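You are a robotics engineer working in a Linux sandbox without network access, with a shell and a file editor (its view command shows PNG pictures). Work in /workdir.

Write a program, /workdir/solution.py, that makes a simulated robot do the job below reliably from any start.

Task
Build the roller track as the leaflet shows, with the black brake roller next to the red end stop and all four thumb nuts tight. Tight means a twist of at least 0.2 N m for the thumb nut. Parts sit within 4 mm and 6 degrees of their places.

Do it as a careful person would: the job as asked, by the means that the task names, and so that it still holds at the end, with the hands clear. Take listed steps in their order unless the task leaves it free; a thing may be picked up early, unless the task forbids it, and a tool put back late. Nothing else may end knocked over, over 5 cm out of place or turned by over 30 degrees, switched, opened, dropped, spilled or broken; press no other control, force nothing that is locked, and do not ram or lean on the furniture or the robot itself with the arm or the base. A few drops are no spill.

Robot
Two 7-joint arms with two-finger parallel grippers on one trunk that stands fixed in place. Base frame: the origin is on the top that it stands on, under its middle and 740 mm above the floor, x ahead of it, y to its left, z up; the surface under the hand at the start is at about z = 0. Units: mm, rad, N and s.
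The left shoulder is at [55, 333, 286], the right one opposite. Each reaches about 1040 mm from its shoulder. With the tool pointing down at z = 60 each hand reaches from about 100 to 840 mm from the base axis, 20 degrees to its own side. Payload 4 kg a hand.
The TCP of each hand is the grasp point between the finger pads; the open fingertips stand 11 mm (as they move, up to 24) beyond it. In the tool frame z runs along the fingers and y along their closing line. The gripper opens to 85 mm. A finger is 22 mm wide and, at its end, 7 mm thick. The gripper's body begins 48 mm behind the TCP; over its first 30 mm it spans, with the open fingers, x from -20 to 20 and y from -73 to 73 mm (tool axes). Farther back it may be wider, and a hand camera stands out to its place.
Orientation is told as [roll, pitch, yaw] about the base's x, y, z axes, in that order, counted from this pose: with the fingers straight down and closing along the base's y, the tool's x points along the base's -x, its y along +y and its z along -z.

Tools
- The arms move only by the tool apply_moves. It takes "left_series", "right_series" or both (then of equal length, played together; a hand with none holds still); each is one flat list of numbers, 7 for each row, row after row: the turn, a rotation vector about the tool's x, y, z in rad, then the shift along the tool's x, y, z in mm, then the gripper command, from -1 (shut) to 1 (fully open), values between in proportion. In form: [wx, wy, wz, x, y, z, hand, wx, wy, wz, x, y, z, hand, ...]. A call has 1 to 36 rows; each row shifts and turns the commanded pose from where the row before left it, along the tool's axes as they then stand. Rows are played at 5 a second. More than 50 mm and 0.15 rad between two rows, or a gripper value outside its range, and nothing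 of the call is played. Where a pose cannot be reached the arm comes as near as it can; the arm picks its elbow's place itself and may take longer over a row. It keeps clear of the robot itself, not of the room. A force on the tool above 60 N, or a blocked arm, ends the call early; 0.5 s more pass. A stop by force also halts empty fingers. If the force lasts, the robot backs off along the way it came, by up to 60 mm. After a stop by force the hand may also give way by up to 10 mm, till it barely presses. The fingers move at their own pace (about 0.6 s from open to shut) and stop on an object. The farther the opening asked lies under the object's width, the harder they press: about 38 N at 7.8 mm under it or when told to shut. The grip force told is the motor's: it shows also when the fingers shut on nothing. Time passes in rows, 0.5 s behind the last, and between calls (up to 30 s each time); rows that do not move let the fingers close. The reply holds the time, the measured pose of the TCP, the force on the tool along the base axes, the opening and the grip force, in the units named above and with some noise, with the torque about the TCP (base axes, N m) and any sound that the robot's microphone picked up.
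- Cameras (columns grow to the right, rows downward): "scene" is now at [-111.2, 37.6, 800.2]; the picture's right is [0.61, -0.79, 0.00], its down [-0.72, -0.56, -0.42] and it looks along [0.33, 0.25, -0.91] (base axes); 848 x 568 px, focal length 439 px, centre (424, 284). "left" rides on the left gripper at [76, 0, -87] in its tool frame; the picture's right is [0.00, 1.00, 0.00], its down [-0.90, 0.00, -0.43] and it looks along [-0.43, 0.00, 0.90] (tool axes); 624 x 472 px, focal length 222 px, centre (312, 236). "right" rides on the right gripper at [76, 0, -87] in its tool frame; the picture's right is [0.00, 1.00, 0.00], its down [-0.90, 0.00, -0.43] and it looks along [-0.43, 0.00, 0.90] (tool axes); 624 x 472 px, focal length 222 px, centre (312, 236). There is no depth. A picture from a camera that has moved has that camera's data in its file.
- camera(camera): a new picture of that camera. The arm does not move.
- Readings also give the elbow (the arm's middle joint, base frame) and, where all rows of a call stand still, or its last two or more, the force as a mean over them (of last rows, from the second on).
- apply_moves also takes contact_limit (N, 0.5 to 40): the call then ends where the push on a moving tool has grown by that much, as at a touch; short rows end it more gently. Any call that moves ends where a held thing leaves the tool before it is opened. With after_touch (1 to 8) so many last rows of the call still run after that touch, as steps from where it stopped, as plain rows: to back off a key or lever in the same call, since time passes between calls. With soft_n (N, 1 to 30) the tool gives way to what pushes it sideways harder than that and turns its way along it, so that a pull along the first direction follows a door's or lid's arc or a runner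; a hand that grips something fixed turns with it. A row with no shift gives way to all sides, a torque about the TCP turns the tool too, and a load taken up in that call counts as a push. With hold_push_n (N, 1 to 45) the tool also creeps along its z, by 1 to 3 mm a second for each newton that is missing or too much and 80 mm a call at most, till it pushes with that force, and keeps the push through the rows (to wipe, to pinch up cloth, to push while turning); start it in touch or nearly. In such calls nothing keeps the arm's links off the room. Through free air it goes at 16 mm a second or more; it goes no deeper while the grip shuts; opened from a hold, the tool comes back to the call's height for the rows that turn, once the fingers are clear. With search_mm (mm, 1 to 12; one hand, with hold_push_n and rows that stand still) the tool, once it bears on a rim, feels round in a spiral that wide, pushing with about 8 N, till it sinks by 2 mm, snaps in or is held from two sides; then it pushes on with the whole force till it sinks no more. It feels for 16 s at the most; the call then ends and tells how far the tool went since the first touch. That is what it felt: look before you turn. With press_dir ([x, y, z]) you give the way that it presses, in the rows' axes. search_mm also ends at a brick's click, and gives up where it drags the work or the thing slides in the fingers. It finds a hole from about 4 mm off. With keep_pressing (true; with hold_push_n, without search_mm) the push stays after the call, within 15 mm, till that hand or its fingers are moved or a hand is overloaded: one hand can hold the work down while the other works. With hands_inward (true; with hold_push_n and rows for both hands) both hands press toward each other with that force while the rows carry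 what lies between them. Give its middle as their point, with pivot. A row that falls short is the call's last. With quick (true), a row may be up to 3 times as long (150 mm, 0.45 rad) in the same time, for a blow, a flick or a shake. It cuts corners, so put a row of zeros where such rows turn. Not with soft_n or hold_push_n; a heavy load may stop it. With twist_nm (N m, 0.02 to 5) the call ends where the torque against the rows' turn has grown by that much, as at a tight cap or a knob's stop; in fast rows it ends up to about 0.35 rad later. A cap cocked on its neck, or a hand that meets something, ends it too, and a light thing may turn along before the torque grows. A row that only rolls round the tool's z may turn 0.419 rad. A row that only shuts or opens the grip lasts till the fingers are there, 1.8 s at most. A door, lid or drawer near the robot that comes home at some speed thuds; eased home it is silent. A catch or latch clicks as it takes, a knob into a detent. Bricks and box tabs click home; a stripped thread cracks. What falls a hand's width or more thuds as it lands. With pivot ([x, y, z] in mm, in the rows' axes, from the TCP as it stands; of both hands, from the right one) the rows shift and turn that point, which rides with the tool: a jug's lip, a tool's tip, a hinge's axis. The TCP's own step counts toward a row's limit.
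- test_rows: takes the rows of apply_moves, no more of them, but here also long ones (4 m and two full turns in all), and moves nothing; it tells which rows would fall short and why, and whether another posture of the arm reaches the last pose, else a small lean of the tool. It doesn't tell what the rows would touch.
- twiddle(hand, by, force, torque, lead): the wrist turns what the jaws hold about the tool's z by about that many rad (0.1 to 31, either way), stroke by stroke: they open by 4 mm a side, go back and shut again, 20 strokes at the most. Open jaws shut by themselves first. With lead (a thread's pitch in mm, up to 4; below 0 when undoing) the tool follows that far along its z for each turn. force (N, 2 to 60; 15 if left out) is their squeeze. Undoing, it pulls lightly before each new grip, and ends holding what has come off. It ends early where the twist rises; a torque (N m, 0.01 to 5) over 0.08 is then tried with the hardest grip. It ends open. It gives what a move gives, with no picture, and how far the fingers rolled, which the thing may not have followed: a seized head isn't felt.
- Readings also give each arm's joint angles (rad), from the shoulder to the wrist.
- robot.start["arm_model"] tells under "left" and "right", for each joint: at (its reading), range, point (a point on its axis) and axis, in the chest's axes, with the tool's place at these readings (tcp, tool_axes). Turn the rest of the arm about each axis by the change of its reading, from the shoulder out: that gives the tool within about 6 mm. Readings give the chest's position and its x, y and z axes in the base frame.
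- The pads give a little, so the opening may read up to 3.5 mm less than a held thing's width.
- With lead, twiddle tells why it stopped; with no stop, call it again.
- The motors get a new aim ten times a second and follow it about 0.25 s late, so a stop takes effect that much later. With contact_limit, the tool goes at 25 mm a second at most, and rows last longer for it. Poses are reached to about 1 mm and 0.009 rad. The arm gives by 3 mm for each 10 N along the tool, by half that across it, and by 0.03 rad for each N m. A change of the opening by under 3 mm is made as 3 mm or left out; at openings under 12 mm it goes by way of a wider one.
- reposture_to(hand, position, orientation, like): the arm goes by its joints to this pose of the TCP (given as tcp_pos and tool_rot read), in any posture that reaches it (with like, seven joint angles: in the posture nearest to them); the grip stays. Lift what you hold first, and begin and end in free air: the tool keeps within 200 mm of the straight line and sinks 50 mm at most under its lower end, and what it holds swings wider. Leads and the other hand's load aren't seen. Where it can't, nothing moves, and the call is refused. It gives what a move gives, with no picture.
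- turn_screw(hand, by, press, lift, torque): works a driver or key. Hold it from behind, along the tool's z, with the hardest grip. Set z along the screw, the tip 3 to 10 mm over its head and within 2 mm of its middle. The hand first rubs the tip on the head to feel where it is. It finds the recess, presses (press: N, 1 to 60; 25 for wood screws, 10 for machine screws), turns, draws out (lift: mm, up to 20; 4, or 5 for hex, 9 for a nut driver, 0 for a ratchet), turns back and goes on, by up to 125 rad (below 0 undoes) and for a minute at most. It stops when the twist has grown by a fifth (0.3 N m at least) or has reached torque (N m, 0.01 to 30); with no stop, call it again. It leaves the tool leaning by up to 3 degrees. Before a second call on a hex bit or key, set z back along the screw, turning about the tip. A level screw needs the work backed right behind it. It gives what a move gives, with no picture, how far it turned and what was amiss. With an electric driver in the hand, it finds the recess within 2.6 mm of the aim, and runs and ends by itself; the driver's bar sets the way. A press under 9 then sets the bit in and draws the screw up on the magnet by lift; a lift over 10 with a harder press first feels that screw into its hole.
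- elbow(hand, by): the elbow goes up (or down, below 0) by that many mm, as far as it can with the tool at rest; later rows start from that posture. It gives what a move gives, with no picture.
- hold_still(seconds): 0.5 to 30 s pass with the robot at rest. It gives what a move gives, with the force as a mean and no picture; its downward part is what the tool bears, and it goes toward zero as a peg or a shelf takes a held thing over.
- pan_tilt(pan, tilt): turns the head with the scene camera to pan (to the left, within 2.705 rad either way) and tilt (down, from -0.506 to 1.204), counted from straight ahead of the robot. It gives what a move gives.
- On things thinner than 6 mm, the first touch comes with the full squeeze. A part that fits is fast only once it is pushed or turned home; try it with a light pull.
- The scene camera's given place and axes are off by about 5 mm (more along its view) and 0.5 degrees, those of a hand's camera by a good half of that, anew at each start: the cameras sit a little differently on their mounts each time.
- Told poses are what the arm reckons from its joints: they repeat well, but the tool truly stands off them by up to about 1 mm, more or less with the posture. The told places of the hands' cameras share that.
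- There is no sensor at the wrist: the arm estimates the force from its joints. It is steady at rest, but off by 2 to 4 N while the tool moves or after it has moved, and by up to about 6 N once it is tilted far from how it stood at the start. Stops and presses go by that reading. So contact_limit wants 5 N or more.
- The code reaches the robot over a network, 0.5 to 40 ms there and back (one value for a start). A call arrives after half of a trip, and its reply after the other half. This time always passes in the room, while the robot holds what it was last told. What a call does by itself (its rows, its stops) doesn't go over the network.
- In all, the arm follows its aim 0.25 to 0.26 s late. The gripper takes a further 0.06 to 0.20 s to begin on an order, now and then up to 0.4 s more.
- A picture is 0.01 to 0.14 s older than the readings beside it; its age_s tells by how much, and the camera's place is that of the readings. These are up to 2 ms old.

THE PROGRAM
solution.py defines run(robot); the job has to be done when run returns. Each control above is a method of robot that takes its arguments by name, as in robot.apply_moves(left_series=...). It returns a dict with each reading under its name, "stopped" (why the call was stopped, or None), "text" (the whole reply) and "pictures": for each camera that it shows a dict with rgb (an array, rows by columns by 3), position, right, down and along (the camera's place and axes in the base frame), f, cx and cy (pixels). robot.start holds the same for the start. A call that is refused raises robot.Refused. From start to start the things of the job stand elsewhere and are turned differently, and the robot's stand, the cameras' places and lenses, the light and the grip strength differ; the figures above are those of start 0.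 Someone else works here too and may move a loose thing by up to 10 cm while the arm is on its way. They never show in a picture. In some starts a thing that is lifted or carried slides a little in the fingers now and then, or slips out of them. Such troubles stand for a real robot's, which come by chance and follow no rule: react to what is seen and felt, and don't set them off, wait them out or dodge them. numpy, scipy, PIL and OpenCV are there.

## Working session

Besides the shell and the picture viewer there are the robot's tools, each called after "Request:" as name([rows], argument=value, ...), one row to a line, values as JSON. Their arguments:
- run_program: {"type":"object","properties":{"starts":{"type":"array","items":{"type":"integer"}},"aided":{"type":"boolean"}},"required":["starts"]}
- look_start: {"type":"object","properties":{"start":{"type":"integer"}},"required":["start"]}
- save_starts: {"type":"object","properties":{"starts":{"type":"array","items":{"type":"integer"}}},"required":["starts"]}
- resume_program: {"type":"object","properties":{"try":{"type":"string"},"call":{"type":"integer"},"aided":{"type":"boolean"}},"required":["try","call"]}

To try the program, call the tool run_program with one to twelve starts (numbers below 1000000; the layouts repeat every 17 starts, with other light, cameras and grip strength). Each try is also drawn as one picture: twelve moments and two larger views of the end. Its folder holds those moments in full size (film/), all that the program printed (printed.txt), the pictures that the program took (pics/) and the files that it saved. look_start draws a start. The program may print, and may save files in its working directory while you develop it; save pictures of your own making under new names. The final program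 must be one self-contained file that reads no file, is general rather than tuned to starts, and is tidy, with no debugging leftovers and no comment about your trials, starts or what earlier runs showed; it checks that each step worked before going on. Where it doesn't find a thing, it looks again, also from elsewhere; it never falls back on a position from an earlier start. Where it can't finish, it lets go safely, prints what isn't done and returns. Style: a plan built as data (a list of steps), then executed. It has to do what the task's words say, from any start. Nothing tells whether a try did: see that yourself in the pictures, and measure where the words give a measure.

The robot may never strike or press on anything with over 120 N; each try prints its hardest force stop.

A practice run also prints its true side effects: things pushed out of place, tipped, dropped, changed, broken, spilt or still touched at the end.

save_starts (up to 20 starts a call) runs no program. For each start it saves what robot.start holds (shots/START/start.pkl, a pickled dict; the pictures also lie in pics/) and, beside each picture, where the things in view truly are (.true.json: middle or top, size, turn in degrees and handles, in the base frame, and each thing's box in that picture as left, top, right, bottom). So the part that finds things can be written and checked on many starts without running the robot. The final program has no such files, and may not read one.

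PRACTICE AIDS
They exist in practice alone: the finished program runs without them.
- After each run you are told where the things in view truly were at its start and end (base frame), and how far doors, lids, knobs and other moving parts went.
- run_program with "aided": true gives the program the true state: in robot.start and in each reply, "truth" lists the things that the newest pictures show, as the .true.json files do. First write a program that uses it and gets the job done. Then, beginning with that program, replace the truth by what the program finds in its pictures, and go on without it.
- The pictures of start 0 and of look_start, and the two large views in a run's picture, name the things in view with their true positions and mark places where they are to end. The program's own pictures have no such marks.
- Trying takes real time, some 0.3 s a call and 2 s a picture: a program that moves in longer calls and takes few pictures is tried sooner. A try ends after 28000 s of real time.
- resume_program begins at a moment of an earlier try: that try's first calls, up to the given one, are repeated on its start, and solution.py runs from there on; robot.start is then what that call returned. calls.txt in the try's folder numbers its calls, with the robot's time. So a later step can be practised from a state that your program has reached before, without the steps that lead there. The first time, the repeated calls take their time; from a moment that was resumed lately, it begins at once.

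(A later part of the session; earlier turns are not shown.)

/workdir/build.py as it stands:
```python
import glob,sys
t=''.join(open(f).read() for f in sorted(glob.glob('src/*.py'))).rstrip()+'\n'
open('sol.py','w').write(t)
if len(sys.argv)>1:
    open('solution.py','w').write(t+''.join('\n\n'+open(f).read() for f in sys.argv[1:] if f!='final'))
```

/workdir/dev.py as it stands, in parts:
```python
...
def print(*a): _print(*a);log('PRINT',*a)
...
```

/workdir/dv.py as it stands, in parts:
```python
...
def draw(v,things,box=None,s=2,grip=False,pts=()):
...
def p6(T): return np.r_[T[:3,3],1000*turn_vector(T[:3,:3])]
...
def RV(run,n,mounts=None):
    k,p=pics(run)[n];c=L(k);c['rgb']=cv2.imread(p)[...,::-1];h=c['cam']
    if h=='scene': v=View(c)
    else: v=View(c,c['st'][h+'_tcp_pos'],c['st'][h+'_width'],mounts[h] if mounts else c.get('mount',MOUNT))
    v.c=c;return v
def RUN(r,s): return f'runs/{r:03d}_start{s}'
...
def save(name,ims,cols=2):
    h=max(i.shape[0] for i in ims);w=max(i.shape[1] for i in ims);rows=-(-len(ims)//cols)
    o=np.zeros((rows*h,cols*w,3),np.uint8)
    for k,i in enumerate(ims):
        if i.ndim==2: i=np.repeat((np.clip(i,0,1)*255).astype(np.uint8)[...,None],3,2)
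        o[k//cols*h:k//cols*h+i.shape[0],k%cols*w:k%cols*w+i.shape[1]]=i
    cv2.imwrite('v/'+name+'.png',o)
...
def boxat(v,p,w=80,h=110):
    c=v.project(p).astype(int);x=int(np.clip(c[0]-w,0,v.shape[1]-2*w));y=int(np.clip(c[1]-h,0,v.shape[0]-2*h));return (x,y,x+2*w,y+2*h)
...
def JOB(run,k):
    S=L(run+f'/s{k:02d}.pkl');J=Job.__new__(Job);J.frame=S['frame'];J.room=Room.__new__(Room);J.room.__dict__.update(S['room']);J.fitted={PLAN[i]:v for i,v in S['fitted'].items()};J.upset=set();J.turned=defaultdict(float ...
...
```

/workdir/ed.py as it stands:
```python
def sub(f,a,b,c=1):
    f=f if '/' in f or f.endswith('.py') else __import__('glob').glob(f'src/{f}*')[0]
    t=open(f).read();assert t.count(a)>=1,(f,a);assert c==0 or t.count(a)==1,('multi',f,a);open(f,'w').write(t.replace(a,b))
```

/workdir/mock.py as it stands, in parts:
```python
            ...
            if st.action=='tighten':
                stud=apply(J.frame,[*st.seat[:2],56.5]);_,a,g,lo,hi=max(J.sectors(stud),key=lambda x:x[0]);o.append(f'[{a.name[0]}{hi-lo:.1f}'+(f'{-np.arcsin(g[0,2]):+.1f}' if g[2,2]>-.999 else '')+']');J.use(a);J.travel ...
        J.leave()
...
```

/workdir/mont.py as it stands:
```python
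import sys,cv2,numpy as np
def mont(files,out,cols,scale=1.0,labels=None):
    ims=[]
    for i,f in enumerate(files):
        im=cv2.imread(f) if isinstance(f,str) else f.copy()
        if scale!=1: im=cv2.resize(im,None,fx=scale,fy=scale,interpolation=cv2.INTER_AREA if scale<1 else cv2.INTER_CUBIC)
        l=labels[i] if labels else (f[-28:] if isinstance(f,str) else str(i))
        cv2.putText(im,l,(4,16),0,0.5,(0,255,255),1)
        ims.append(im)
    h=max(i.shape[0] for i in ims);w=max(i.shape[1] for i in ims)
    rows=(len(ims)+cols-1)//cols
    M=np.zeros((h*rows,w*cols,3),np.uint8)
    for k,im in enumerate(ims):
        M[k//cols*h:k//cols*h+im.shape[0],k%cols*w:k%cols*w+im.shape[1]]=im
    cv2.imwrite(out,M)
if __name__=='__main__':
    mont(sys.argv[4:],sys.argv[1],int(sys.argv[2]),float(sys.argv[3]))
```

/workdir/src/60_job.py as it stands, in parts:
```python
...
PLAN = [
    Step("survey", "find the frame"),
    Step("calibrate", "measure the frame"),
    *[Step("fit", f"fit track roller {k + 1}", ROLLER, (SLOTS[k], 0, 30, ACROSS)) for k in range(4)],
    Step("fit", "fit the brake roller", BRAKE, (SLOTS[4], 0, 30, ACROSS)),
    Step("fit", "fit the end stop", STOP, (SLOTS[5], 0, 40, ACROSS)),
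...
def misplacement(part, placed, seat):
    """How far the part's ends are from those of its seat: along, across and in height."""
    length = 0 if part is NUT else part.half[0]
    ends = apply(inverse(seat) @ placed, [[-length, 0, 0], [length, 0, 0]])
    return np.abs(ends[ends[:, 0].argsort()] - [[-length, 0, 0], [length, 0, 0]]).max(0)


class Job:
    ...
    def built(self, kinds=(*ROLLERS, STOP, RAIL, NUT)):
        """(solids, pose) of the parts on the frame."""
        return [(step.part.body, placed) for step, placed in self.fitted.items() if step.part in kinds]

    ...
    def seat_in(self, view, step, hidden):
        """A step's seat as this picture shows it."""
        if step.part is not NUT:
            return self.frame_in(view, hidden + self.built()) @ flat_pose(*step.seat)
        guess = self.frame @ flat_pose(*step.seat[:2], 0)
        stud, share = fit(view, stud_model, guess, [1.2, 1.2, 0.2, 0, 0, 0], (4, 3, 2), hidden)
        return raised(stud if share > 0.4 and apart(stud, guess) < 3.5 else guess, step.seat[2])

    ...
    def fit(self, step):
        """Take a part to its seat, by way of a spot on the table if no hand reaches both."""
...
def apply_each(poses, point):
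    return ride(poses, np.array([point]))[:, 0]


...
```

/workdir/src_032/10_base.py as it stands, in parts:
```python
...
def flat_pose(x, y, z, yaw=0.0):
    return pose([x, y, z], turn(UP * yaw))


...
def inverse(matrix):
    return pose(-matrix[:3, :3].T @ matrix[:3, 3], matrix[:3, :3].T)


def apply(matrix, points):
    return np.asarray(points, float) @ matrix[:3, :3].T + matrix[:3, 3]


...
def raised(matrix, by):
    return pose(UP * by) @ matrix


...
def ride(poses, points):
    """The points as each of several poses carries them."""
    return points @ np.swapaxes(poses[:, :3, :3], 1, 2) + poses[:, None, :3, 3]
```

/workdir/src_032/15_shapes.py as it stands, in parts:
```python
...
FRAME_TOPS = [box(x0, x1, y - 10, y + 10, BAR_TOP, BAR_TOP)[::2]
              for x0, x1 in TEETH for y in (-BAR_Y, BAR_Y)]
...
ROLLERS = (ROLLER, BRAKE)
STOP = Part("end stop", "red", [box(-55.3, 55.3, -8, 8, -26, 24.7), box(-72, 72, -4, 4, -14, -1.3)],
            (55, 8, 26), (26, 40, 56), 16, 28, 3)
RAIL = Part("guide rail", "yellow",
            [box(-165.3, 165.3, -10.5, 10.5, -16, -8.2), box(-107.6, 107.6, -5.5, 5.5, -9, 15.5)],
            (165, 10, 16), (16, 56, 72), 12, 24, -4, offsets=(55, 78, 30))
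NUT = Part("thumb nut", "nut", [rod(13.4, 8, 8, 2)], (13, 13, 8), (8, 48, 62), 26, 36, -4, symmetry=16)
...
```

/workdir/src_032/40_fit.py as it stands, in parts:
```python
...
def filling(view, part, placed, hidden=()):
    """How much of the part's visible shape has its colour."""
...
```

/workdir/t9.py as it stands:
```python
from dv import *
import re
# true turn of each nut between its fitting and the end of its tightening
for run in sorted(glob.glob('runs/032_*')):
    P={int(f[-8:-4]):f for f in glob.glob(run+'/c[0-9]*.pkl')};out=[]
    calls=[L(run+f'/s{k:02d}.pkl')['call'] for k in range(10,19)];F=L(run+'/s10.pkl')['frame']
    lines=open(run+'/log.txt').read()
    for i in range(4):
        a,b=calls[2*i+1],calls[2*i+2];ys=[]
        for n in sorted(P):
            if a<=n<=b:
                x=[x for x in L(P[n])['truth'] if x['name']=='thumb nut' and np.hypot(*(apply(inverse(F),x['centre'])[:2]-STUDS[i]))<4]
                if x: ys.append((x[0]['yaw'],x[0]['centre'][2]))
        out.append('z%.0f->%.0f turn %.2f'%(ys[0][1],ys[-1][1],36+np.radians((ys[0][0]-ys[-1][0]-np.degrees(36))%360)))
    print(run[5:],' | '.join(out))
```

```bash
cd /workdir && cat t4.py; grep -n "calibrate\|survey" runs/032_start23/log.txt | cut -c1-250; grep "pic" runs/032_start23/log.txt | sed -n 25,45p; python3 - <<'E'
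from dv import *
run=RUN(32,23)
J=JOB(run,8)
v=RV(run,147);v2=RV(run,149)
print([ (x['name'],x['centre'],x['yaw']) for x in v.c['truth'] if x['name'] in('guide rail','frame','track frame')]);print({x['name'] for x in v.c['truth']})
print(p6(J.frame))
st=PLAN[8]
v.sights.append(v2)
seat=J.seat_in(v,st,[]);hidden=J.built((*ROLLERS,STOP,NUT))
part=RAIL
for sp,re_ in (([1,0.7,2,.001,.04,.003],(4,3,2)),([3,2,3,.001,.04,.02],(8,5,3,2))):
    p,s=fit(v,part.model,seat,sp,re_,hidden);print(p6(inverse(seat)@p),s,filling(v,part,p,hidden),misplacement(part,p,seat))
save('a',[draw(x,[(part.solids,p),(FRAME_TOPS,J.frame)],s=2) for x in (v,v2)],1)
E
```

```text
from dv import *
import sys
def stereo(run,a,b):
    v=RV(run,a);v.sights.append(RV(run,b));return v
def chk(run,k,a,b):
    J=JOB(run,k);v=stereo(run,a,b);step=PLAN[k];part=RAIL
    hidden=J.built((*ROLLERS,STOP,NUT));seat=J.seat_in(v,step,[])
    p1,s1=fit(v,part.model,seat,[1,0.7,2,0.001,0.004,0.003],(4,3,2),hidden)
    p2,s2=fit(v,part.model,seat,[3,2,3,0.001,0.04,0.02],hidden=hidden)
    p3,s3=fit(v,part.model,seat,[1,0.7,3,0.001,0.04,0.003],hidden=hidden)
    t=min(TP(v,RAIL),key=lambda t:apart(t,seat))
    print(run[5:],a,'true z',t[2,3],'| %.2f'%s1,p6(inverse(seat)@p1)[[0,1,2,4]],'| %.2f'%s2,p6(inverse(seat)@p2)[[0,1,2,4]],'| %.2f'%s3,p6(inverse(seat)@p3)[[0,1,2,4]],J.seated(step,v) is not None)
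    return v,p1,p2
import re
ims=[]
for s in (17,18,21,22,24,26,36,37,47,48):
    run=RUN(29,s);k=None;pp=[]
    for l in open(run+'/log.txt'):
        m=re.match(r'== (\d+)',l)
        if m: k=int(m[1])
        m=re.match(r'\s+\[(\d+) pic',l)
        if m: pp.append(int(m[1]))
        if k in(8,9) and l.strip().startswith('seated') and pp[-1]-pp[-2]==2:
            try: v,p1,p2=chk(run,k,pp[-2],pp[-1])
            except Exception as e: print(run,e);continue
            if (s,pp[-2]) in((17,170),(17,161)): ims+=[draw(x,[(RAIL.solids,p1)],s=1) for x in v.sights]
save('a',ims)
2:   survey [300. 468.   0. -90.   0.] wall [728.   0.   0.   0.   0.] leaflets [512. 580.   0.  -2.   0.] [ 528. -424.    0.    0.    0.]
22:   calibrate [304.6 470.4  -0.  -89.8   0. ] [ 0.9 -0.7 -1.6 -4.5 -2.6 -1.3] [-1.7 -1.3  2.2 -0.3 -5.2 -2.6] leaflets [514.5 582.5   0.   -2.    0. ] [ 528. -424.    0.    0.    0.]
   [94 pic left]
   [99 pic left]
   [101 pic left]
   [106 pic left]
   [107 pic scene]
   [110 pic left]
   [115 pic left]
   [117 pic left]
   [124 pic left]
   [127 pic left]
   [132 pic left]
   [134 pic left]
   [147 pic left]
   [149 pic left]
   [153 pic left]
   [156 pic left]
   [158 pic left]
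   [164 pic left]
   [167 pic left]
   [175 pic left]
   [177 pic left]
[('guide rail', [408.0, 255.0, 16.0], 0.0), ('guide rail', [372.0, 469.0, 56.0], -90.0)]
{'end stop', 'thumb nut', 'spare printer base', 'guide rail', 'brake roller', 'track roller', 'leaflet', 'roller rest'}
[  304.63   470.41    -0.02     0.       0.   -1567.02]
[-0.42 -1.19 -0.29 -0.01 -6.77  1.62] 0.6810344827586207 0.9292826652526855 [0.42 1.46 1.41]
[ -0.66  -2.26  -2.11   0.   -21.91  10.37] 0.7347826086956522 0.9343593120574951 [0.71 3.97 5.72]
```

View /workdir/v/a.png

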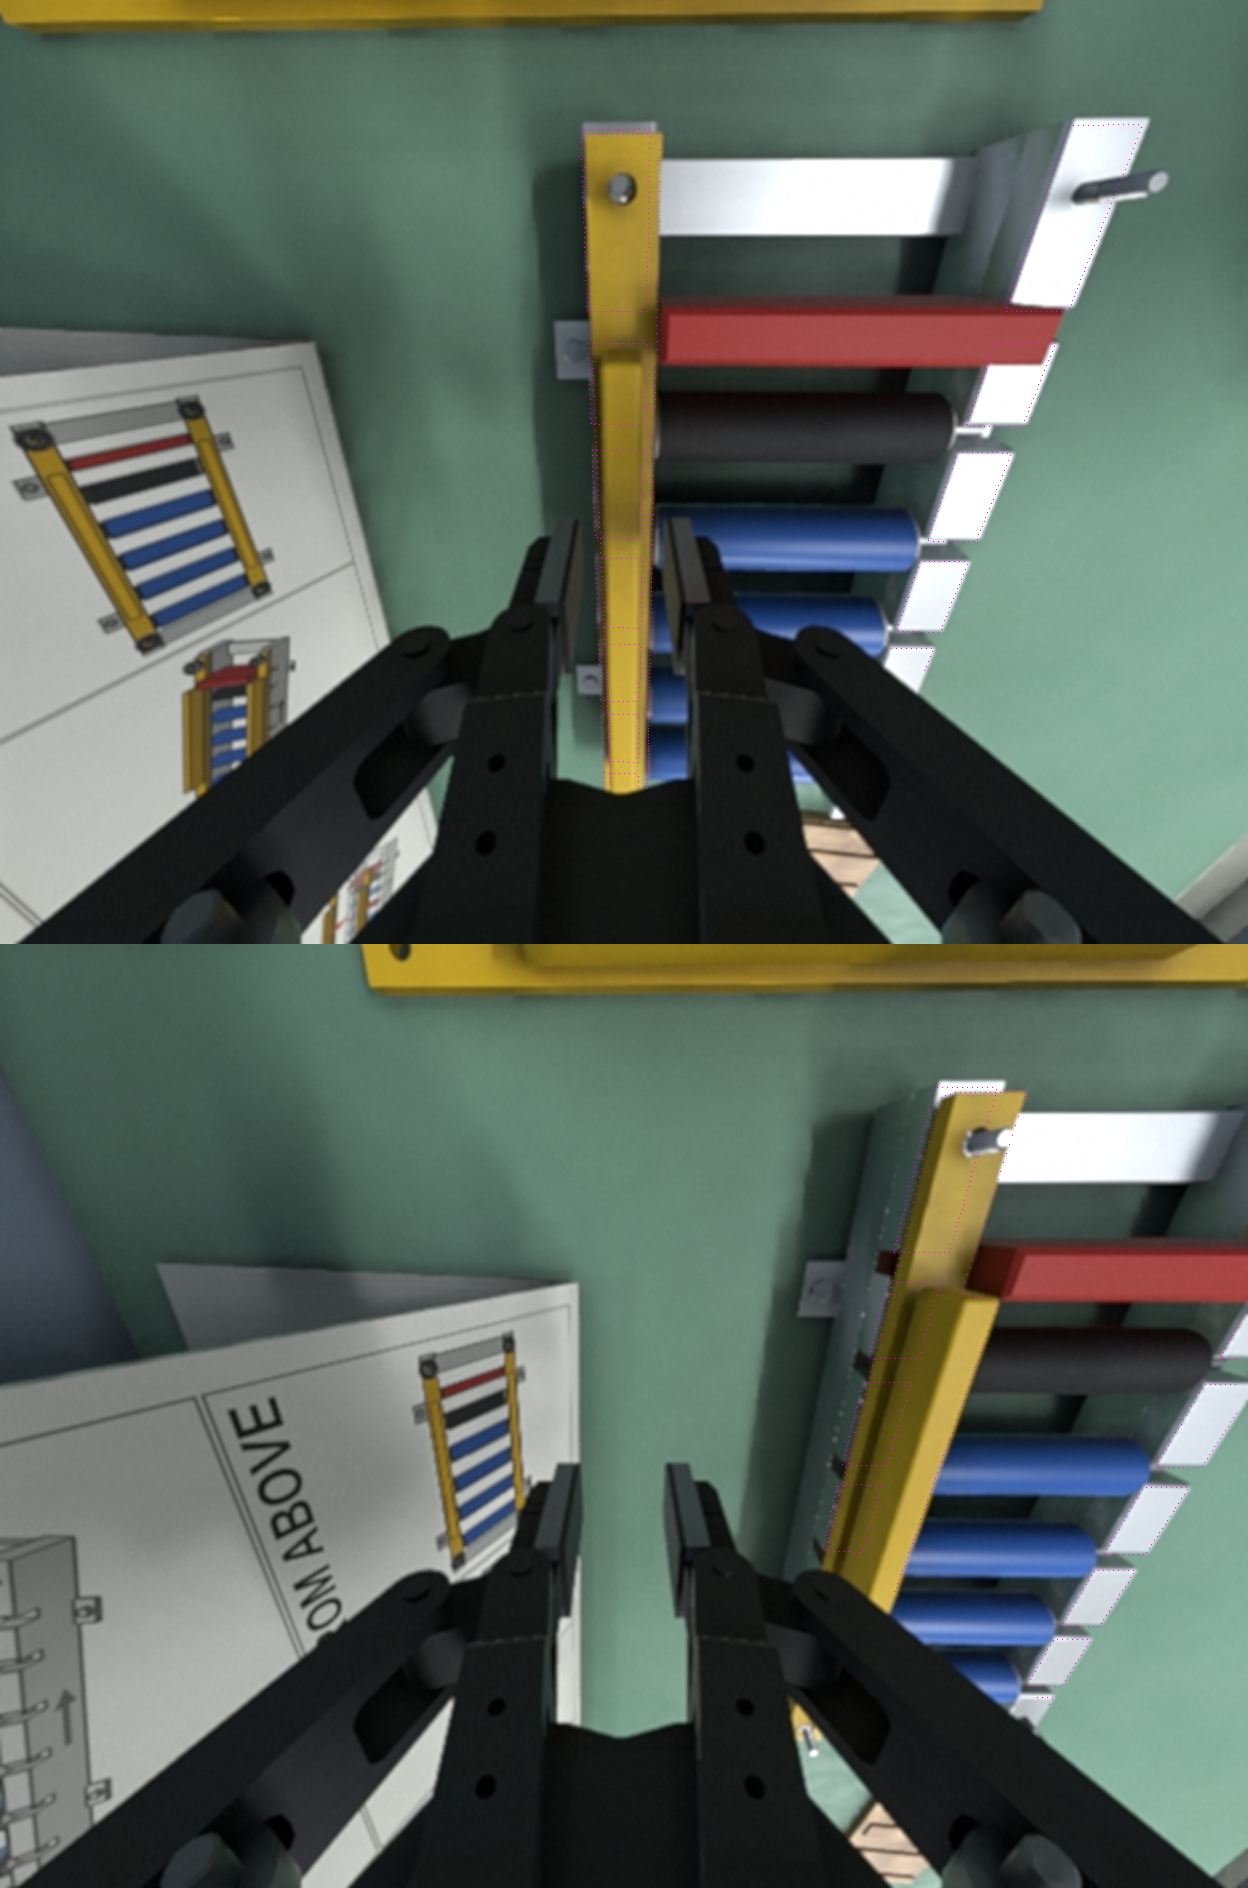

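```bash
cd /workdir && python3 - <<'E'
from dv import *
run=RUN(32,17)
J=JOB(run,18)
for st in PLAN[10:18]: J.turned[st.seat]=40
ims=[]
for n in (405,407):
    v=RV(run,n);st=PLAN[10];part=NUT
    seat=raised(J.frame@flat_pose(*st.seat),-6)
    for sp,re_ in (([1,0.7,2,.001,.004,.003],(4,3,2)),([3,2,3,.001,.004,.02],(8,5,3,2))):
        p,s=fit(v,part.model,seat,sp,re_,[]);print(p6(inverse(seat)@p),s,filling(v,part,p,[]),misplacement(part,p,seat))
    ims.append(draw(v,[(part.solids,p)],s=1))
    ims.append(draw(v,[(part.solids,p)],box=boxat(v,seat[:3,3],50,38),s=6))
save('a',ims,2)
E
```

```text
[-0.07  0.1   0.04 -0.    0.04  0.  ] 0.4 0.638630747795105 [0.07 0.1  0.04]
[-0.15  0.34 -0.02 -0.    0.05  0.02] 0.4 0.6433247327804565 [0.15 0.34 0.02]
[ 0.03  0.04 -0.37  0.    0.04  0.  ] 0.34782608695652173 0.7702495455741882 [0.03 0.04 0.37]
[ 0.18  0.07 -0.33  0.    0.04  0.11] 0.34782608695652173 0.772315263748169 [0.18 0.07 0.33]
```

View /workdir/v/a.png

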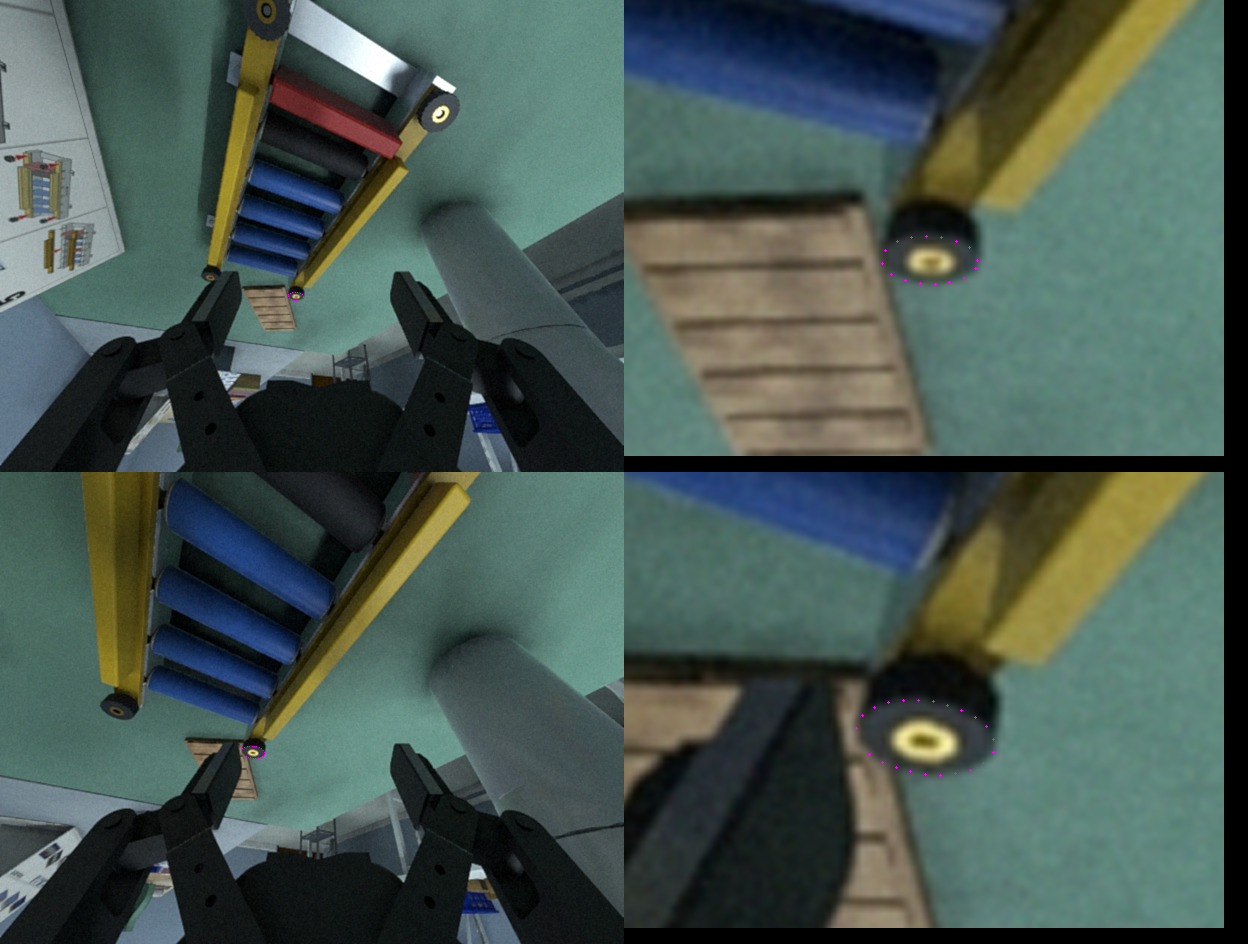

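```bash
cd /workdir && cat ed.py && python3 - <<'E'
from ed import sub
sub('60','''        cost += np.linalg.norm(apply_each(tools, arm.mount[:3, 3]) - centre, axis=1) / 150
''','''        distance = np.linalg.norm(ride(tools, arm.mount[None, :3, 3])[:, 0] - centre, axis=1)
        cost += distance / min(150, 1.5 * np.abs(points - centre).max() + 1)
''')
sub('60','''def apply_each(poses, point):
    return ride(poses, np.array([point]))[:, 0]


''','')
sub('60','''def misplacement(part, placed, seat):
    """How far the part's ends are from those of its seat: along, across and in height."""
    length = 0 if part is NUT else part.half[0]
    ends = apply(inverse(seat) @ placed, [[-length, 0, 0], [length, 0, 0]])
    return np.abs(ends[ends[:, 0].argsort()] - [[-length, 0, 0], [length, 0, 0]]).max(0)
''','''def is_in_seat(part, placed, seat):
    """Whether both ends of the part are at those of its seat. The next wrong places lie well beyond the limits."""
    along, across, under, over = {NUT: (4, 4, 9, 9), RAIL: (4.5, 6, 9, 5)}.get(part, (4.5, 4, 6, 6))
    ends = np.outer((-1, 1), [part.half[0] * (part is not NUT), 0, 0])
    found = apply(inverse(seat) @ placed, ends)
    off = found[found[:, 0].argsort()] - ends
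    return ((off > [-along, -across, -under]) & (off < [along, across, over])).all()
''')
sub('60','''        limits = {NUT: [4, 4, 9], RAIL: [4.5, 4, 5]}.get(part, [4.5, 4, 6])
        shown = share > 0.4 and filling(view, part, placed, hidden) > 0.7
        return placed if shown and (misplacement(part, placed, seat) < limits).all() else None
''','''        shown = share > 0.4 and filling(view, part, placed, hidden) > 0.7
        return placed if shown and is_in_seat(part, placed, seat) else None
''')
E
grep -n "apply_each\|misplacement" src/*.py dev.py
sed -i 's|_,a,g,lo,hi=max(J.sectors(stud),key=lambda x:x\[0\]);|w=max(J.wrenches(stud),key=lambda w:w.span*(.3 if w.lean else 1));a,g,lo,hi=w.arm,NUT.grip(0,w.lean),w.low,w.low+w.span;|' mock.py
sed -i "s|glob.glob('runs/032_\*')|glob.glob(f'runs/{int(sys.argv[1]):03d}_*')|; s|^import re|import re,sys|" t9.py
python3 build.py dev.py && python3 t4.py 2>&1 | tail -32 && python3 mock.py 0 5
```

```text
def sub(f,a,b,c=1):
    f=f if '/' in f or f.endswith('.py') else __import__('glob').glob(f'src/{f}*')[0]
    t=open(f).read();assert t.count(a)>=1,(f,a);assert c==0 or t.count(a)==1,('multi',f,a);open(f,'w').write(t.replace(a,b))
029_start17 161 true z 60.0 | 0.74 [-1.13  0.61  2.32  5.55] | 0.84 [-0.8   0.7   3.94 23.29] | 0.85 [-0.78  0.68  3.95 23.66] False
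029_start17 170 true z 60.0 | 0.83 [-1.38  0.5   2.68  4.33] | 0.85 [-1.09  0.57  4.05 17.38] | 0.85 [-1.02  0.54  4.08 18.61] False
029_start18 138 true z 56.0 | 0.77 [-0.1   0.51 -0.03 -0.64] | 0.78 [-0.12  0.57 -0.03 -0.99] | 0.78 [-0.13  0.5   0.04 -1.67] True
029_start18 161 true z 60.0 | 0.82 [ 1.53 -0.84  2.21 -4.68] | 0.94 [  1.24  -0.74   3.73 -20.73] | 0.94 [  1.15  -0.73   3.75 -21.08] False
029_start21 149 true z 56.0 | 0.80 [ 0.14 -0.83 -0.21  0.99] | 0.80 [ 0.14 -0.87 -0.24  1.78] | 0.80 [ 0.15 -0.81 -0.3   2.24] True
029_start21 172 true z 56.0 | 0.90 [ 0.27 -0.86  0.14  1.01] | 0.93 [ 0.49 -0.87  0.06  1.74] | 0.91 [ 0.27 -0.86  0.09  1.75] True
029_start22 144 true z 56.0 | 0.92 [0.37 0.72 0.59 0.42] | 0.94 [0.41 0.76 0.44 1.95] | 0.93 [0.38 0.72 0.52 1.09] True
029_start22 167 true z 56.0 | 0.94 [ 0.26 -0.75  0.7   0.16] | 0.94 [ 0.27 -0.76  0.7   0.21] | 0.94 [ 0.26 -0.74  0.72  0.03] True
029_start24 143 true z 9.0 | 0.04 [-0.    0.32  2.12 -0.94] | 0.06 [ 4.3   0.36  1.58 -9.78] | 0.05 [  0.05   0.1    1.6  -10.18] False
029_start24 201 true z 56.0 | 0.85 [ 0.59 -0.95  0.37  0.34] | 0.85 [ 0.6  -0.98  0.4   0.27] | 0.85 [ 0.58 -0.95  0.39 -0.  ] True
029_start24 229 true z 56.0 | 0.91 [ 1.38 -0.37  1.07 -0.06] | 0.90 [ 2.04 -0.4   1.01  1.6 ] | 0.90 [ 1.38 -0.37  1.11 -0.22] True
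029_start26 146 true z 56.0 | 0.69 [-1.02 -0.83  0.76  1.08] | 0.69 [-1.07 -2.38  2.5  14.27] | 0.70 [-1.03 -0.85  0.77  1.48] True
029_start26 168 true z 60.0 | 0.83 [ 0.17 -0.71  3.46  5.91] | 0.95 [ 0.79 -0.61  4.88 26.06] | 0.96 [ 0.76 -0.59  4.88 25.72] False
029_start26 177 true z 60.0 | 0.89 [ 0.16 -1.    2.56  6.93] | 0.95 [ 0.53 -0.92  3.91 23.88] | 0.95 [ 0.51 -0.89  3.91 23.86] False
029_start26 198 true z 56.0 | 0.95 [-0.54  0.31 -0.12  0.93] | 0.96 [-0.53  0.33 -0.08  1.38] | 0.96 [-0.53  0.31 -0.09  1.29] True
029_start36 151 true z 56.0 | 0.86 [-0.87  0.45  0.04  1.79] | 0.86 [-0.88  0.46  0.06  2.39] | 0.87 [-0.83  0.41  0.16  3.35] True
029_start36 172 true z 56.0 | 0.93 [-0.18 -1.04  0.13  2.31] | 0.93 [-0.24 -1.05  0.15  3.22] | 0.92 [-0.21 -1.04  0.18  3.28] True
029_start37 142 true z 56.0 | 0.61 [ 0.38 -1.1   1.06 -1.05] | 0.64 [  0.13  -2.47   2.67 -13.95] | 0.62 [ 0.33 -1.18  1.25 -2.5 ] True
029_start37 168 true z 56.0 | 0.88 [-0.23  0.57 -0.6  -1.02] | 0.86 [-0.23  0.59 -0.55 -1.52] | 0.86 [-0.24  0.57 -0.58 -1.54] True
029_start47 143 true z 56.0 | 0.88 [ 0.04  0.89 -0.09 -0.73] | 0.88 [ 0.02  0.94 -0.1  -1.16] | 0.88 [ 0.01  0.89 -0.03 -1.77] True
029_start47 168 true z 56.0 | 0.95 [ 2.01  0.17  0.31 -0.19] | 0.95 [2.03 0.14 0.28 0.38] | 0.95 [ 2.01  0.18  0.31 -0.26] True
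029_start48 151 true z 56.0 | 0.86 [-1.25 -1.15 -0.59  2.32] | 0.87 [-1.27 -1.18 -0.42  4.23] | 0.87 [-1.19 -1.15 -0.4   4.9 ] True
029_start48 191 true z 56.0 | 0.91 [ 1.09 -1.06 -0.45  3.09] | 0.92 [ 1.15 -1.09 -0.37  4.63] | 0.92 [ 1.12 -1.05 -0.33  4.77] True
0 calr93/93/95/96 call98/100/100/96 trL trL trL-0.2 trL-0.2 brL-0.2 enL-0.2 guL guL-0.4(2.1) thL [l4.8] thL [l4.8] thL-0.2 [r4.8] thR-0.4 [l4.8] | rows 758 gap 26 top 141 2s
5 calr88/91/90/96 call98/95/100/97 trL trL-0.2 trL-0.2 trL-0.2(2.0) brL-0.4(2.0) enL-0.2 guL guL-0.2(2.7) thL [l4.8] thL [l4.8] thL-0.4 [r2.8+0.4] thR-0.2 [l4.8] | rows 743 gap 16 top 141 2s
```

Request:
run_program(starts=[17,23,27,36,52,55,59,62], aided=true)

```text
start 17: the program ran to its end; ended at 806 s after 432 calls; force stops 0; side effects: none; picture: runs/035_start17/film.png
truly, at the start (base frame, mm): track roller middle [188.0, 785.0, 22.0], turned 118.0 degrees; track roller middle [208.0, 747.0, 22.0], turned 118.0 degrees; track roller middle [248.0, 670.0, 22.0], turned 118.0 degrees; track roller middle [268.0, 632.0, 22.0], turned 118.0 degrees; brake roller middle [226.0, 713.0, 22.0], turned 118.0 degrees; end stop middle [462.0, 21.0, 26.0], turned -160.0 degrees; guide rail middle [445.0, 307.0, 16.0], turned 95.0 degrees; guide rail middle [203.0, 133.0, 16.0], turned -15.0 degrees; thumb nut middle [210.0, -33.0, 8.0], turned 0.0 degrees; thumb nut middle [98.0, 32.0, 8.0], turned 36.0 degrees; thumb nut middle [200.0, 41.0, 8.0], turned -43.0 degrees; thumb nut middle [347.0, 27.0, 8.0], turned 11.0 degrees; roller rest middle [227.0, 711.0, 6.0], turned -62.0 degrees; yellow route label middle [266.0, 1056.0, 75.0], turned -90.0 degrees; network card middle [380.0, -150.0, 26.0], turned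 -90.0 degrees; roll guide middle [285.0, -125.0, 27.0], turned -90.0 degrees
truly, at the end (base frame, mm): track roller middle [304.0, 395.0, 30.0], turned 90.0 degrees; track roller middle [304.0, 345.0, 30.0], turned 90.0 degrees; track roller middle [305.0, 446.0, 30.0], turned 90.0 degrees; track roller middle [305.0, 495.0, 30.0], turned 90.0 degrees; brake roller middle [304.0, 294.0, 30.0], turned 90.0 degrees; end stop middle [304.0, 255.0, 40.0], turned -90.0 degrees; guide rail middle [237.0, 370.0, 56.0], turned 90.0 degrees; guide rail middle [373.0, 369.0, 56.0], turned -90.0 degrees; thumb nut middle [237.0, 218.0, 56.0], turned -89.0 degrees; thumb nut middle [373.0, 218.0, 56.0], turned -50.0 degrees; thumb nut middle [373.0, 522.0, 56.0], turned -86.0 degrees; thumb nut middle [237.0, 522.0, 56.0], turned 62.0 degrees; spare printer cover middle [375.0, -745.0, 32.0], turned -90.0 degrees; battery pack middle [225.0, -780.0, 28.0], turned -90.0 degrees; bearing clip middle [215.0, -720.0, 9.0], turned -90.0 degrees; bearing clip middle [215.0, -665.0, 9.0], turned -90.0 degrees
The track is built.

start 23: the program ran to its end; ended at 917 s after 480 calls; force stops 0; side effects: none; picture: runs/035_start23/film.png
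truly, at the start (base frame, mm): track roller middle [240.0, 901.0, 22.0], turned 81.0 degrees; track roller middle [233.0, 859.0, 22.0], turned 81.0 degrees; track roller middle [220.0, 774.0, 22.0], turned 81.0 degrees; track roller middle [213.0, 731.0, 22.0], turned 81.0 degrees; brake roller middle [227.0, 822.0, 22.0], turned 81.0 degrees; end stop middle [384.0, 104.0, 26.0], turned 79.0 degrees; guide rail middle [408.0, 255.0, 16.0], turned 0.0 degrees; guide rail middle [438.0, 205.0, 16.0], turned -2.0 degrees; thumb nut middle [74.0, 159.0, 8.0], turned 175.0 degrees; thumb nut middle [185.0, 48.0, 8.0], turned 174.0 degrees; thumb nut middle [131.0, 236.0, 8.0], turned 111.0 degrees; thumb nut middle [244.0, 84.0, 8.0], turned 75.0 degrees; network card middle [380.0, -50.0, 26.0], turned -90.0 degrees; roll guide middle [285.0, -25.0, 27.0], turned -90.0 degrees; roll guide middle [285.0, -75.0, 27.0], turned -90.0 degrees; peel bar middle [205.0, -45.0, 14.0], turned -90.0 degrees
truly, at the end (base frame, mm): track roller middle [306.0, 445.0, 30.0], turned 90.0 degrees; track roller middle [306.0, 595.0, 30.0], turned 90.0 degrees; track roller middle [305.0, 545.0, 30.0], turned 90.0 degrees; track roller middle [305.0, 496.0, 30.0], turned 90.0 degrees; brake roller middle [305.0, 396.0, 30.0], turned 90.0 degrees; end stop middle [303.0, 355.0, 40.0], turned 90.0 degrees; guide rail middle [237.0, 470.0, 56.0], turned 90.0 degrees; guide rail middle [372.0, 471.0, 56.0], turned -90.0 degrees; thumb nut middle [237.0, 318.0, 56.0], turned 143.0 degrees; thumb nut middle [373.0, 622.0, 56.0], turned 168.0 degrees; thumb nut middle [373.0, 318.0, 56.0], turned 29.0 degrees; thumb nut middle [237.0, 622.0, 56.0], turned 121.0 degrees; battery pack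 middle [225.0, -680.0, 28.0], turned -90.0 degrees; spare printer cover middle [375.0, -645.0, 32.0], turned -90.0 degrees; bearing clip middle [215.0, -620.0, 9.0], turned -90.0 degrees; bearing clip middle [215.0, -565.0, 9.0], turned -90.0 degrees
The track is built.

start 27: the program ran to its end; ended at 844 s after 458 calls; force stops 0; side effects: none; picture: runs/035_start27/film.png
truly, at the start (base frame, mm): track roller middle [342.0, 493.0, 22.0], turned 65.0 degrees; track roller middle [324.0, 454.0, 22.0], turned 65.0 degrees; track roller middle [287.0, 376.0, 22.0], turned 65.0 degrees; track roller middle [269.0, 337.0, 22.0], turned 65.0 degrees; brake roller middle [308.0, 420.0, 22.0], turned 65.0 degrees; end stop middle [396.0, -285.0, 26.0], turned -56.0 degrees; guide rail middle [340.0, -145.0, 16.0], turned 0.0 degrees; guide rail middle [340.0, -197.0, 16.0], turned 0.0 degrees; thumb nut middle [124.0, -137.0, 8.0], turned 79.0 degrees; thumb nut middle [162.0, -331.0, 8.0], turned 64.0 degrees; thumb nut middle [254.0, -263.0, 8.0], turned 118.0 degrees; thumb nut middle [472.0, -405.0, 8.0], turned -88.0 degrees; leaflet middle [560.0, 98.0, 133.0], turned -91.0 degrees; roller rest middle [307.0, 417.0, 6.0], turned -115.0 degrees
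truly, at the end (base frame, mm): track roller middle [306.0, 195.0, 30.0], turned 90.0 degrees; track roller middle [304.0, 146.0, 30.0], turned 90.0 degrees; track roller middle [305.0, 45.0, 30.0], turned 90.0 degrees; track roller middle [304.0, 95.0, 30.0], turned 90.0 degrees; brake roller middle [304.0, -5.0, 30.0], turned 90.0 degrees; end stop middle [304.0, -45.0, 40.0], turned -90.0 degrees; guide rail middle [236.0, 71.0, 56.0], turned -90.0 degrees; guide rail middle [372.0, 71.0, 56.0], turned 90.0 degrees; thumb nut middle [373.0, 222.0, 56.0], turned 101.0 degrees; thumb nut middle [373.0, -82.0, 56.0], turned 33.0 degrees; thumb nut middle [237.0, 222.0, 56.0], turned -24.0 degrees; thumb nut middle [237.0, -82.0, 56.0], turned -95.0 degrees; yellow route label middle [266.0, 756.0, 75.0], turned -90.0 degrees; purple route label middle [266.0, 817.0, 75.0], turned -90.0 degrees; narrow label roll middle [405.0, -605.0, 37.0], turned 0.0 degrees; print head middle [305.0, -605.0, 19.0], turned -90.0 degrees
tighten thumb nut 4: the fingers did not get the nut
The track is built.

start 36: the program ran to its end; ended at 855 s after 441 calls; force stops 0; side effects: none; picture: runs/035_start36/film.png
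truly, at the start (base frame, mm): track roller middle [286.0, 671.0, 22.0], turned 116.0 degrees; track roller middle [305.0, 633.0, 22.0], turned 116.0 degrees; track roller middle [342.0, 555.0, 22.0], turned 116.0 degrees; track roller middle [361.0, 516.0, 22.0], turned 116.0 degrees; brake roller middle [321.0, 599.0, 22.0], turned 116.0 degrees; end stop middle [430.0, -91.0, 26.0], turned -87.0 degrees; guide rail middle [328.0, 53.0, 16.0], turned 4.0 degrees; guide rail middle [340.0, 3.0, 16.0], turned 0.0 degrees; thumb nut middle [32.0, 107.0, 8.0], turned -178.0 degrees; thumb nut middle [98.0, -152.0, 8.0], turned -50.0 degrees; thumb nut middle [305.0, -68.0, 8.0], turned 62.0 degrees; thumb nut middle [224.0, -142.0, 8.0], turned -173.0 degrees; roller rest middle [322.0, 596.0, 6.0], turned -64.0 degrees; leaflet middle [576.0, 383.0, 133.0], turned -86.0 degrees; yellow route label middle [266.0, 956.0, 75.0], turned -90.0 degrees; roll guide middle [285.0, -225.0, 27.0], turned -90.0 degrees
truly, at the end (base frame, mm): track roller middle [305.0, 295.0, 30.0], turned 90.0 degrees; track roller middle [305.0, 246.0, 30.0], turned 90.0 degrees; track roller middle [304.0, 346.0, 30.0], turned 90.0 degrees; track roller middle [305.0, 395.0, 30.0], turned 90.0 degrees; brake roller middle [305.0, 195.0, 30.0], turned 90.0 degrees; end stop middle [304.0, 155.0, 40.0], turned -90.0 degrees; guide rail middle [236.0, 271.0, 56.0], turned 90.0 degrees; guide rail middle [374.0, 270.0, 56.0], turned -90.0 degrees; thumb nut middle [373.0, 118.0, 56.0], turned 174.0 degrees; thumb nut middle [237.0, 118.0, 56.0], turned -145.0 degrees; thumb nut middle [237.0, 422.0, 56.0], turned 80.0 degrees; thumb nut middle [373.0, 422.0, 56.0], turned -158.0 degrees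; spare printer base middle [301.0, -620.0, 28.0], turned -90.0 degrees; bearing clip middle [215.0, -765.0, 9.0], turned -90.0 degrees; spare printer cover middle [375.0, -845.0, 32.0], turned -90.0 degrees; bearing clip middle [215.0, -820.0, 9.0], turned -90.0 degrees
The track is built.

start 52: the program ran to its end; ended at 833 s after 467 calls; force stops 0; side effects: none; picture: runs/035_start52/film.png
truly, at the start (base frame, mm): track roller middle [196.0, 293.0, 22.0], turned 128.0 degrees; track roller middle [222.0, 259.0, 22.0], turned 128.0 degrees; track roller middle [275.0, 191.0, 22.0], turned 128.0 degrees; track roller middle [301.0, 157.0, 22.0], turned 128.0 degrees; brake roller middle [245.0, 229.0, 22.0], turned 128.0 degrees; end stop middle [390.0, -455.0, 26.0], turned -90.0 degrees; guide rail middle [340.0, -345.0, 16.0], turned 0.0 degrees; guide rail middle [360.0, -405.0, 16.0], turned 5.0 degrees; thumb nut middle [281.0, -558.0, 8.0], turned -59.0 degrees; thumb nut middle [271.0, -484.0, 8.0], turned 89.0 degrees; thumb nut middle [224.0, -503.0, 8.0], turned -28.0 degrees; leaflet middle [581.0, -93.0, 133.0], turned -99.0 degrees
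truly, at the end (base frame, mm): track roller middle [305.0, -155.0, 30.0], turned 90.0 degrees; track roller middle [304.0, -105.0, 30.0], turned 90.0 degrees; track roller middle [305.0, -54.0, 30.0], turned 90.0 degrees; track roller middle [306.0, -4.0, 30.0], turned 90.0 degrees; brake roller middle [306.0, -205.0, 30.0], turned 90.0 degrees; end stop middle [304.0, -245.0, 40.0], turned -90.0 degrees; guide rail middle [236.0, -129.0, 56.0], turned 90.0 degrees; guide rail middle [373.0, -129.0, 56.0], turned 90.0 degrees; thumb nut middle [373.0, -282.0, 56.0], turned -163.0 degrees; thumb nut middle [237.0, 22.0, 56.0], turned -26.0 degrees; thumb nut middle [373.0, 22.0, 56.0], turned -35.0 degrees; thumb nut middle [237.0, -282.0, 56.0], turned -81.0 degrees; purple route label middle [266.0, 617.0, 75.0], turned -90.0 degrees; yellow route label middle [266.0, 556.0, 75.0], turned -90.0 degrees; label dispenser middle [301.0, 678.0, 38.0], turned -90.0 degrees; platen roller middle [229.0, -803.0, 17.0], turned 0.0 degrees
fit guide rail 1: the fingers came down on something
The track is built.

start 55: the program ran to its end; ended at 802 s after 441 calls; force stops 0; side effects: none; picture: runs/035_start55/film.png
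truly, at the start (base frame, mm): track roller middle [383.0, 825.0, 22.0], turned 75.0 degrees; track roller middle [372.0, 784.0, 22.0], turned 75.0 degrees; track roller middle [350.0, 701.0, 22.0], turned 75.0 degrees; track roller middle [339.0, 659.0, 22.0], turned 75.0 degrees; brake roller middle [362.0, 747.0, 22.0], turned 75.0 degrees; end stop middle [425.0, 29.0, 26.0], turned -71.0 degrees; guide rail middle [299.0, 215.0, 16.0], turned 175.0 degrees; guide rail middle [353.0, 132.0, 16.0], turned -176.0 degrees; thumb nut middle [87.0, 140.0, 8.0], turned -157.0 degrees; thumb nut middle [143.0, 128.0, 8.0], turned 90.0 degrees; thumb nut middle [239.0, 21.0, 8.0], turned 146.0 degrees; thumb nut middle [297.0, 15.0, 8.0], turned 113.0 degrees; network card middle [380.0, -100.0, 26.0], turned -90.0 degrees; roll guide middle [285.0, -75.0, 27.0], turned -90.0 degrees; roller rest middle [362.0, 745.0, 6.0], turned -105.0 degrees; roll guide middle [285.0, -125.0, 27.0], turned -90.0 degrees
truly, at the end (base frame, mm): track roller middle [305.0, 395.0, 30.0], turned 90.0 degrees; track roller middle [305.0, 445.0, 30.0], turned 90.0 degrees; track roller middle [306.0, 496.0, 30.0], turned 90.0 degrees; track roller middle [306.0, 546.0, 30.0], turned 90.0 degrees; brake roller middle [304.0, 346.0, 30.0], turned -90.0 degrees; end stop middle [304.0, 305.0, 40.0], turned -90.0 degrees; guide rail middle [237.0, 420.0, 56.0], turned -90.0 degrees; guide rail middle [373.0, 420.0, 56.0], turned -90.0 degrees; thumb nut middle [373.0, 268.0, 56.0], turned 117.0 degrees; thumb nut middle [237.0, 268.0, 56.0], turned 25.0 degrees; thumb nut middle [373.0, 572.0, 56.0], turned 164.0 degrees; thumb nut middle [237.0, 572.0, 56.0], turned -174.0 degrees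; spare printer cover middle [375.0, -695.0, 32.0], turned -90.0 degrees; battery pack middle [225.0, -730.0, 28.0], turned -90.0 degrees; bearing clip middle [215.0, -670.0, 9.0], turned -90.0 degrees; bearing clip middle [215.0, -615.0, 9.0], turned -90.0 degrees
fit thumb nut 2: the fingers did not get the thumb nut
The track is built.

start 59: the program ran to its end; ended at 843 s after 462 calls; force stops 0; side effects: none; picture: runs/035_start59/film.png
truly, at the start (base frame, mm): track roller middle [188.0, 692.0, 22.0], turned 114.0 degrees; track roller middle [205.0, 653.0, 22.0], turned 114.0 degrees; track roller middle [240.0, 574.0, 22.0], turned 114.0 degrees; track roller middle [258.0, 535.0, 22.0], turned 114.0 degrees; brake roller middle [221.0, 618.0, 22.0], turned 114.0 degrees; end stop middle [437.0, -86.0, 26.0], turned 124.0 degrees; guide rail middle [241.0, 51.0, 16.0], turned 2.0 degrees; guide rail middle [335.0, 4.0, 16.0], turned 1.0 degrees; thumb nut middle [185.0, -52.0, 8.0], turned 153.0 degrees; thumb nut middle [108.0, -159.0, 8.0], turned 177.0 degrees; thumb nut middle [291.0, -52.0, 8.0], turned -5.0 degrees; thumb nut middle [283.0, -147.0, 8.0], turned 90.0 degrees; yellow route label middle [266.0, 956.0, 75.0], turned -90.0 degrees; purple route label middle [266.0, 1017.0, 75.0], turned -90.0 degrees; roller rest middle [222.0, 616.0, 6.0], turned -66.0 degrees; roll guide middle [285.0, -225.0, 27.0], turned -90.0 degrees
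truly, at the end (base frame, mm): track roller middle [305.0, 295.0, 30.0], turned 90.0 degrees; track roller middle [305.0, 245.0, 30.0], turned 90.0 degrees; track roller middle [306.0, 395.0, 30.0], turned 90.0 degrees; track roller middle [305.0, 346.0, 30.0], turned 90.0 degrees; brake roller middle [304.0, 195.0, 30.0], turned 90.0 degrees; end stop middle [304.0, 155.0, 40.0], turned 90.0 degrees; guide rail middle [237.0, 270.0, 56.0], turned -90.0 degrees; guide rail middle [373.0, 271.0, 56.0], turned 90.0 degrees; thumb nut middle [237.0, 118.0, 56.0], turned 78.0 degrees; thumb nut middle [373.0, 118.0, 56.0], turned -166.0 degrees; thumb nut middle [237.0, 422.0, 56.0], turned 42.0 degrees; thumb nut middle [373.0, 422.0, 56.0], turned 82.0 degrees; spare printer base middle [301.0, -620.0, 28.0], turned -90.0 degrees; bearing clip middle [215.0, -765.0, 9.0], turned -90.0 degrees; spare printer cover middle [375.0, -845.0, 32.0], turned -90.0 degrees; bearing clip middle [215.0, -820.0, 9.0], turned -90.0 degrees
fit guide rail 1: the guide rail is not in its seat
The track is built.

start 62: the program ran to its end; ended at 778 s after 454 calls; force stops 0; side effects: none; picture: runs/035_start62/film.png
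truly, at the start (base frame, mm): track roller middle [382.0, 505.0, 22.0], turned 80.0 degrees; track roller middle [375.0, 463.0, 22.0], turned 80.0 degrees; track roller middle [360.0, 378.0, 22.0], turned 80.0 degrees; track roller middle [353.0, 336.0, 22.0], turned 80.0 degrees; brake roller middle [368.0, 426.0, 22.0], turned 80.0 degrees; end stop middle [393.0, -277.0, 26.0], turned -87.0 degrees; guide rail middle [345.0, -145.0, 16.0], turned -5.0 degrees; guide rail middle [379.0, -211.0, 16.0], turned 2.0 degrees; thumb nut middle [63.0, -101.0, 8.0], turned -158.0 degrees; thumb nut middle [71.0, -208.0, 8.0], turned -167.0 degrees; thumb nut middle [157.0, -234.0, 8.0], turned 103.0 degrees; thumb nut middle [185.0, -290.0, 8.0], turned -103.0 degrees; roller rest middle [368.0, 423.0, 6.0], turned -100.0 degrees; leaflet middle [592.0, 201.0, 133.0], turned -88.0 degrees; yellow route label middle [266.0, 756.0, 75.0], turned -90.0 degrees
truly, at the end (base frame, mm): track roller middle [305.0, 45.0, 30.0], turned 90.0 degrees; track roller middle [306.0, 94.0, 30.0], turned 90.0 degrees; track roller middle [305.0, 145.0, 30.0], turned 90.0 degrees; track roller middle [305.0, 195.0, 30.0], turned 90.0 degrees; brake roller middle [305.0, -6.0, 30.0], turned 90.0 degrees; end stop middle [304.0, -45.0, 40.0], turned -90.0 degrees; guide rail middle [237.0, 69.0, 56.0], turned -90.0 degrees; guide rail middle [374.0, 71.0, 56.0], turned 90.0 degrees; thumb nut middle [237.0, 222.0, 56.0], turned 160.0 degrees; thumb nut middle [373.0, 222.0, 56.0], turned 42.0 degrees; thumb nut middle [237.0, -82.0, 56.0], turned 71.0 degrees; thumb nut middle [373.0, -82.0, 56.0], turned -97.0 degrees; yellow route label middle [266.0, 756.0, 75.0], turned -90.0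 degrees; print head middle [305.0, -605.0, 19.0], turned -90.0 degrees; narrow label roll middle [405.0, -605.0, 37.0], turned 0.0 degrees; platen roller middle [229.0, -603.0, 17.0], turned 0.0 degrees
fit thumb nut 3: the fingers did not get the thumb nut
The track is built.
```

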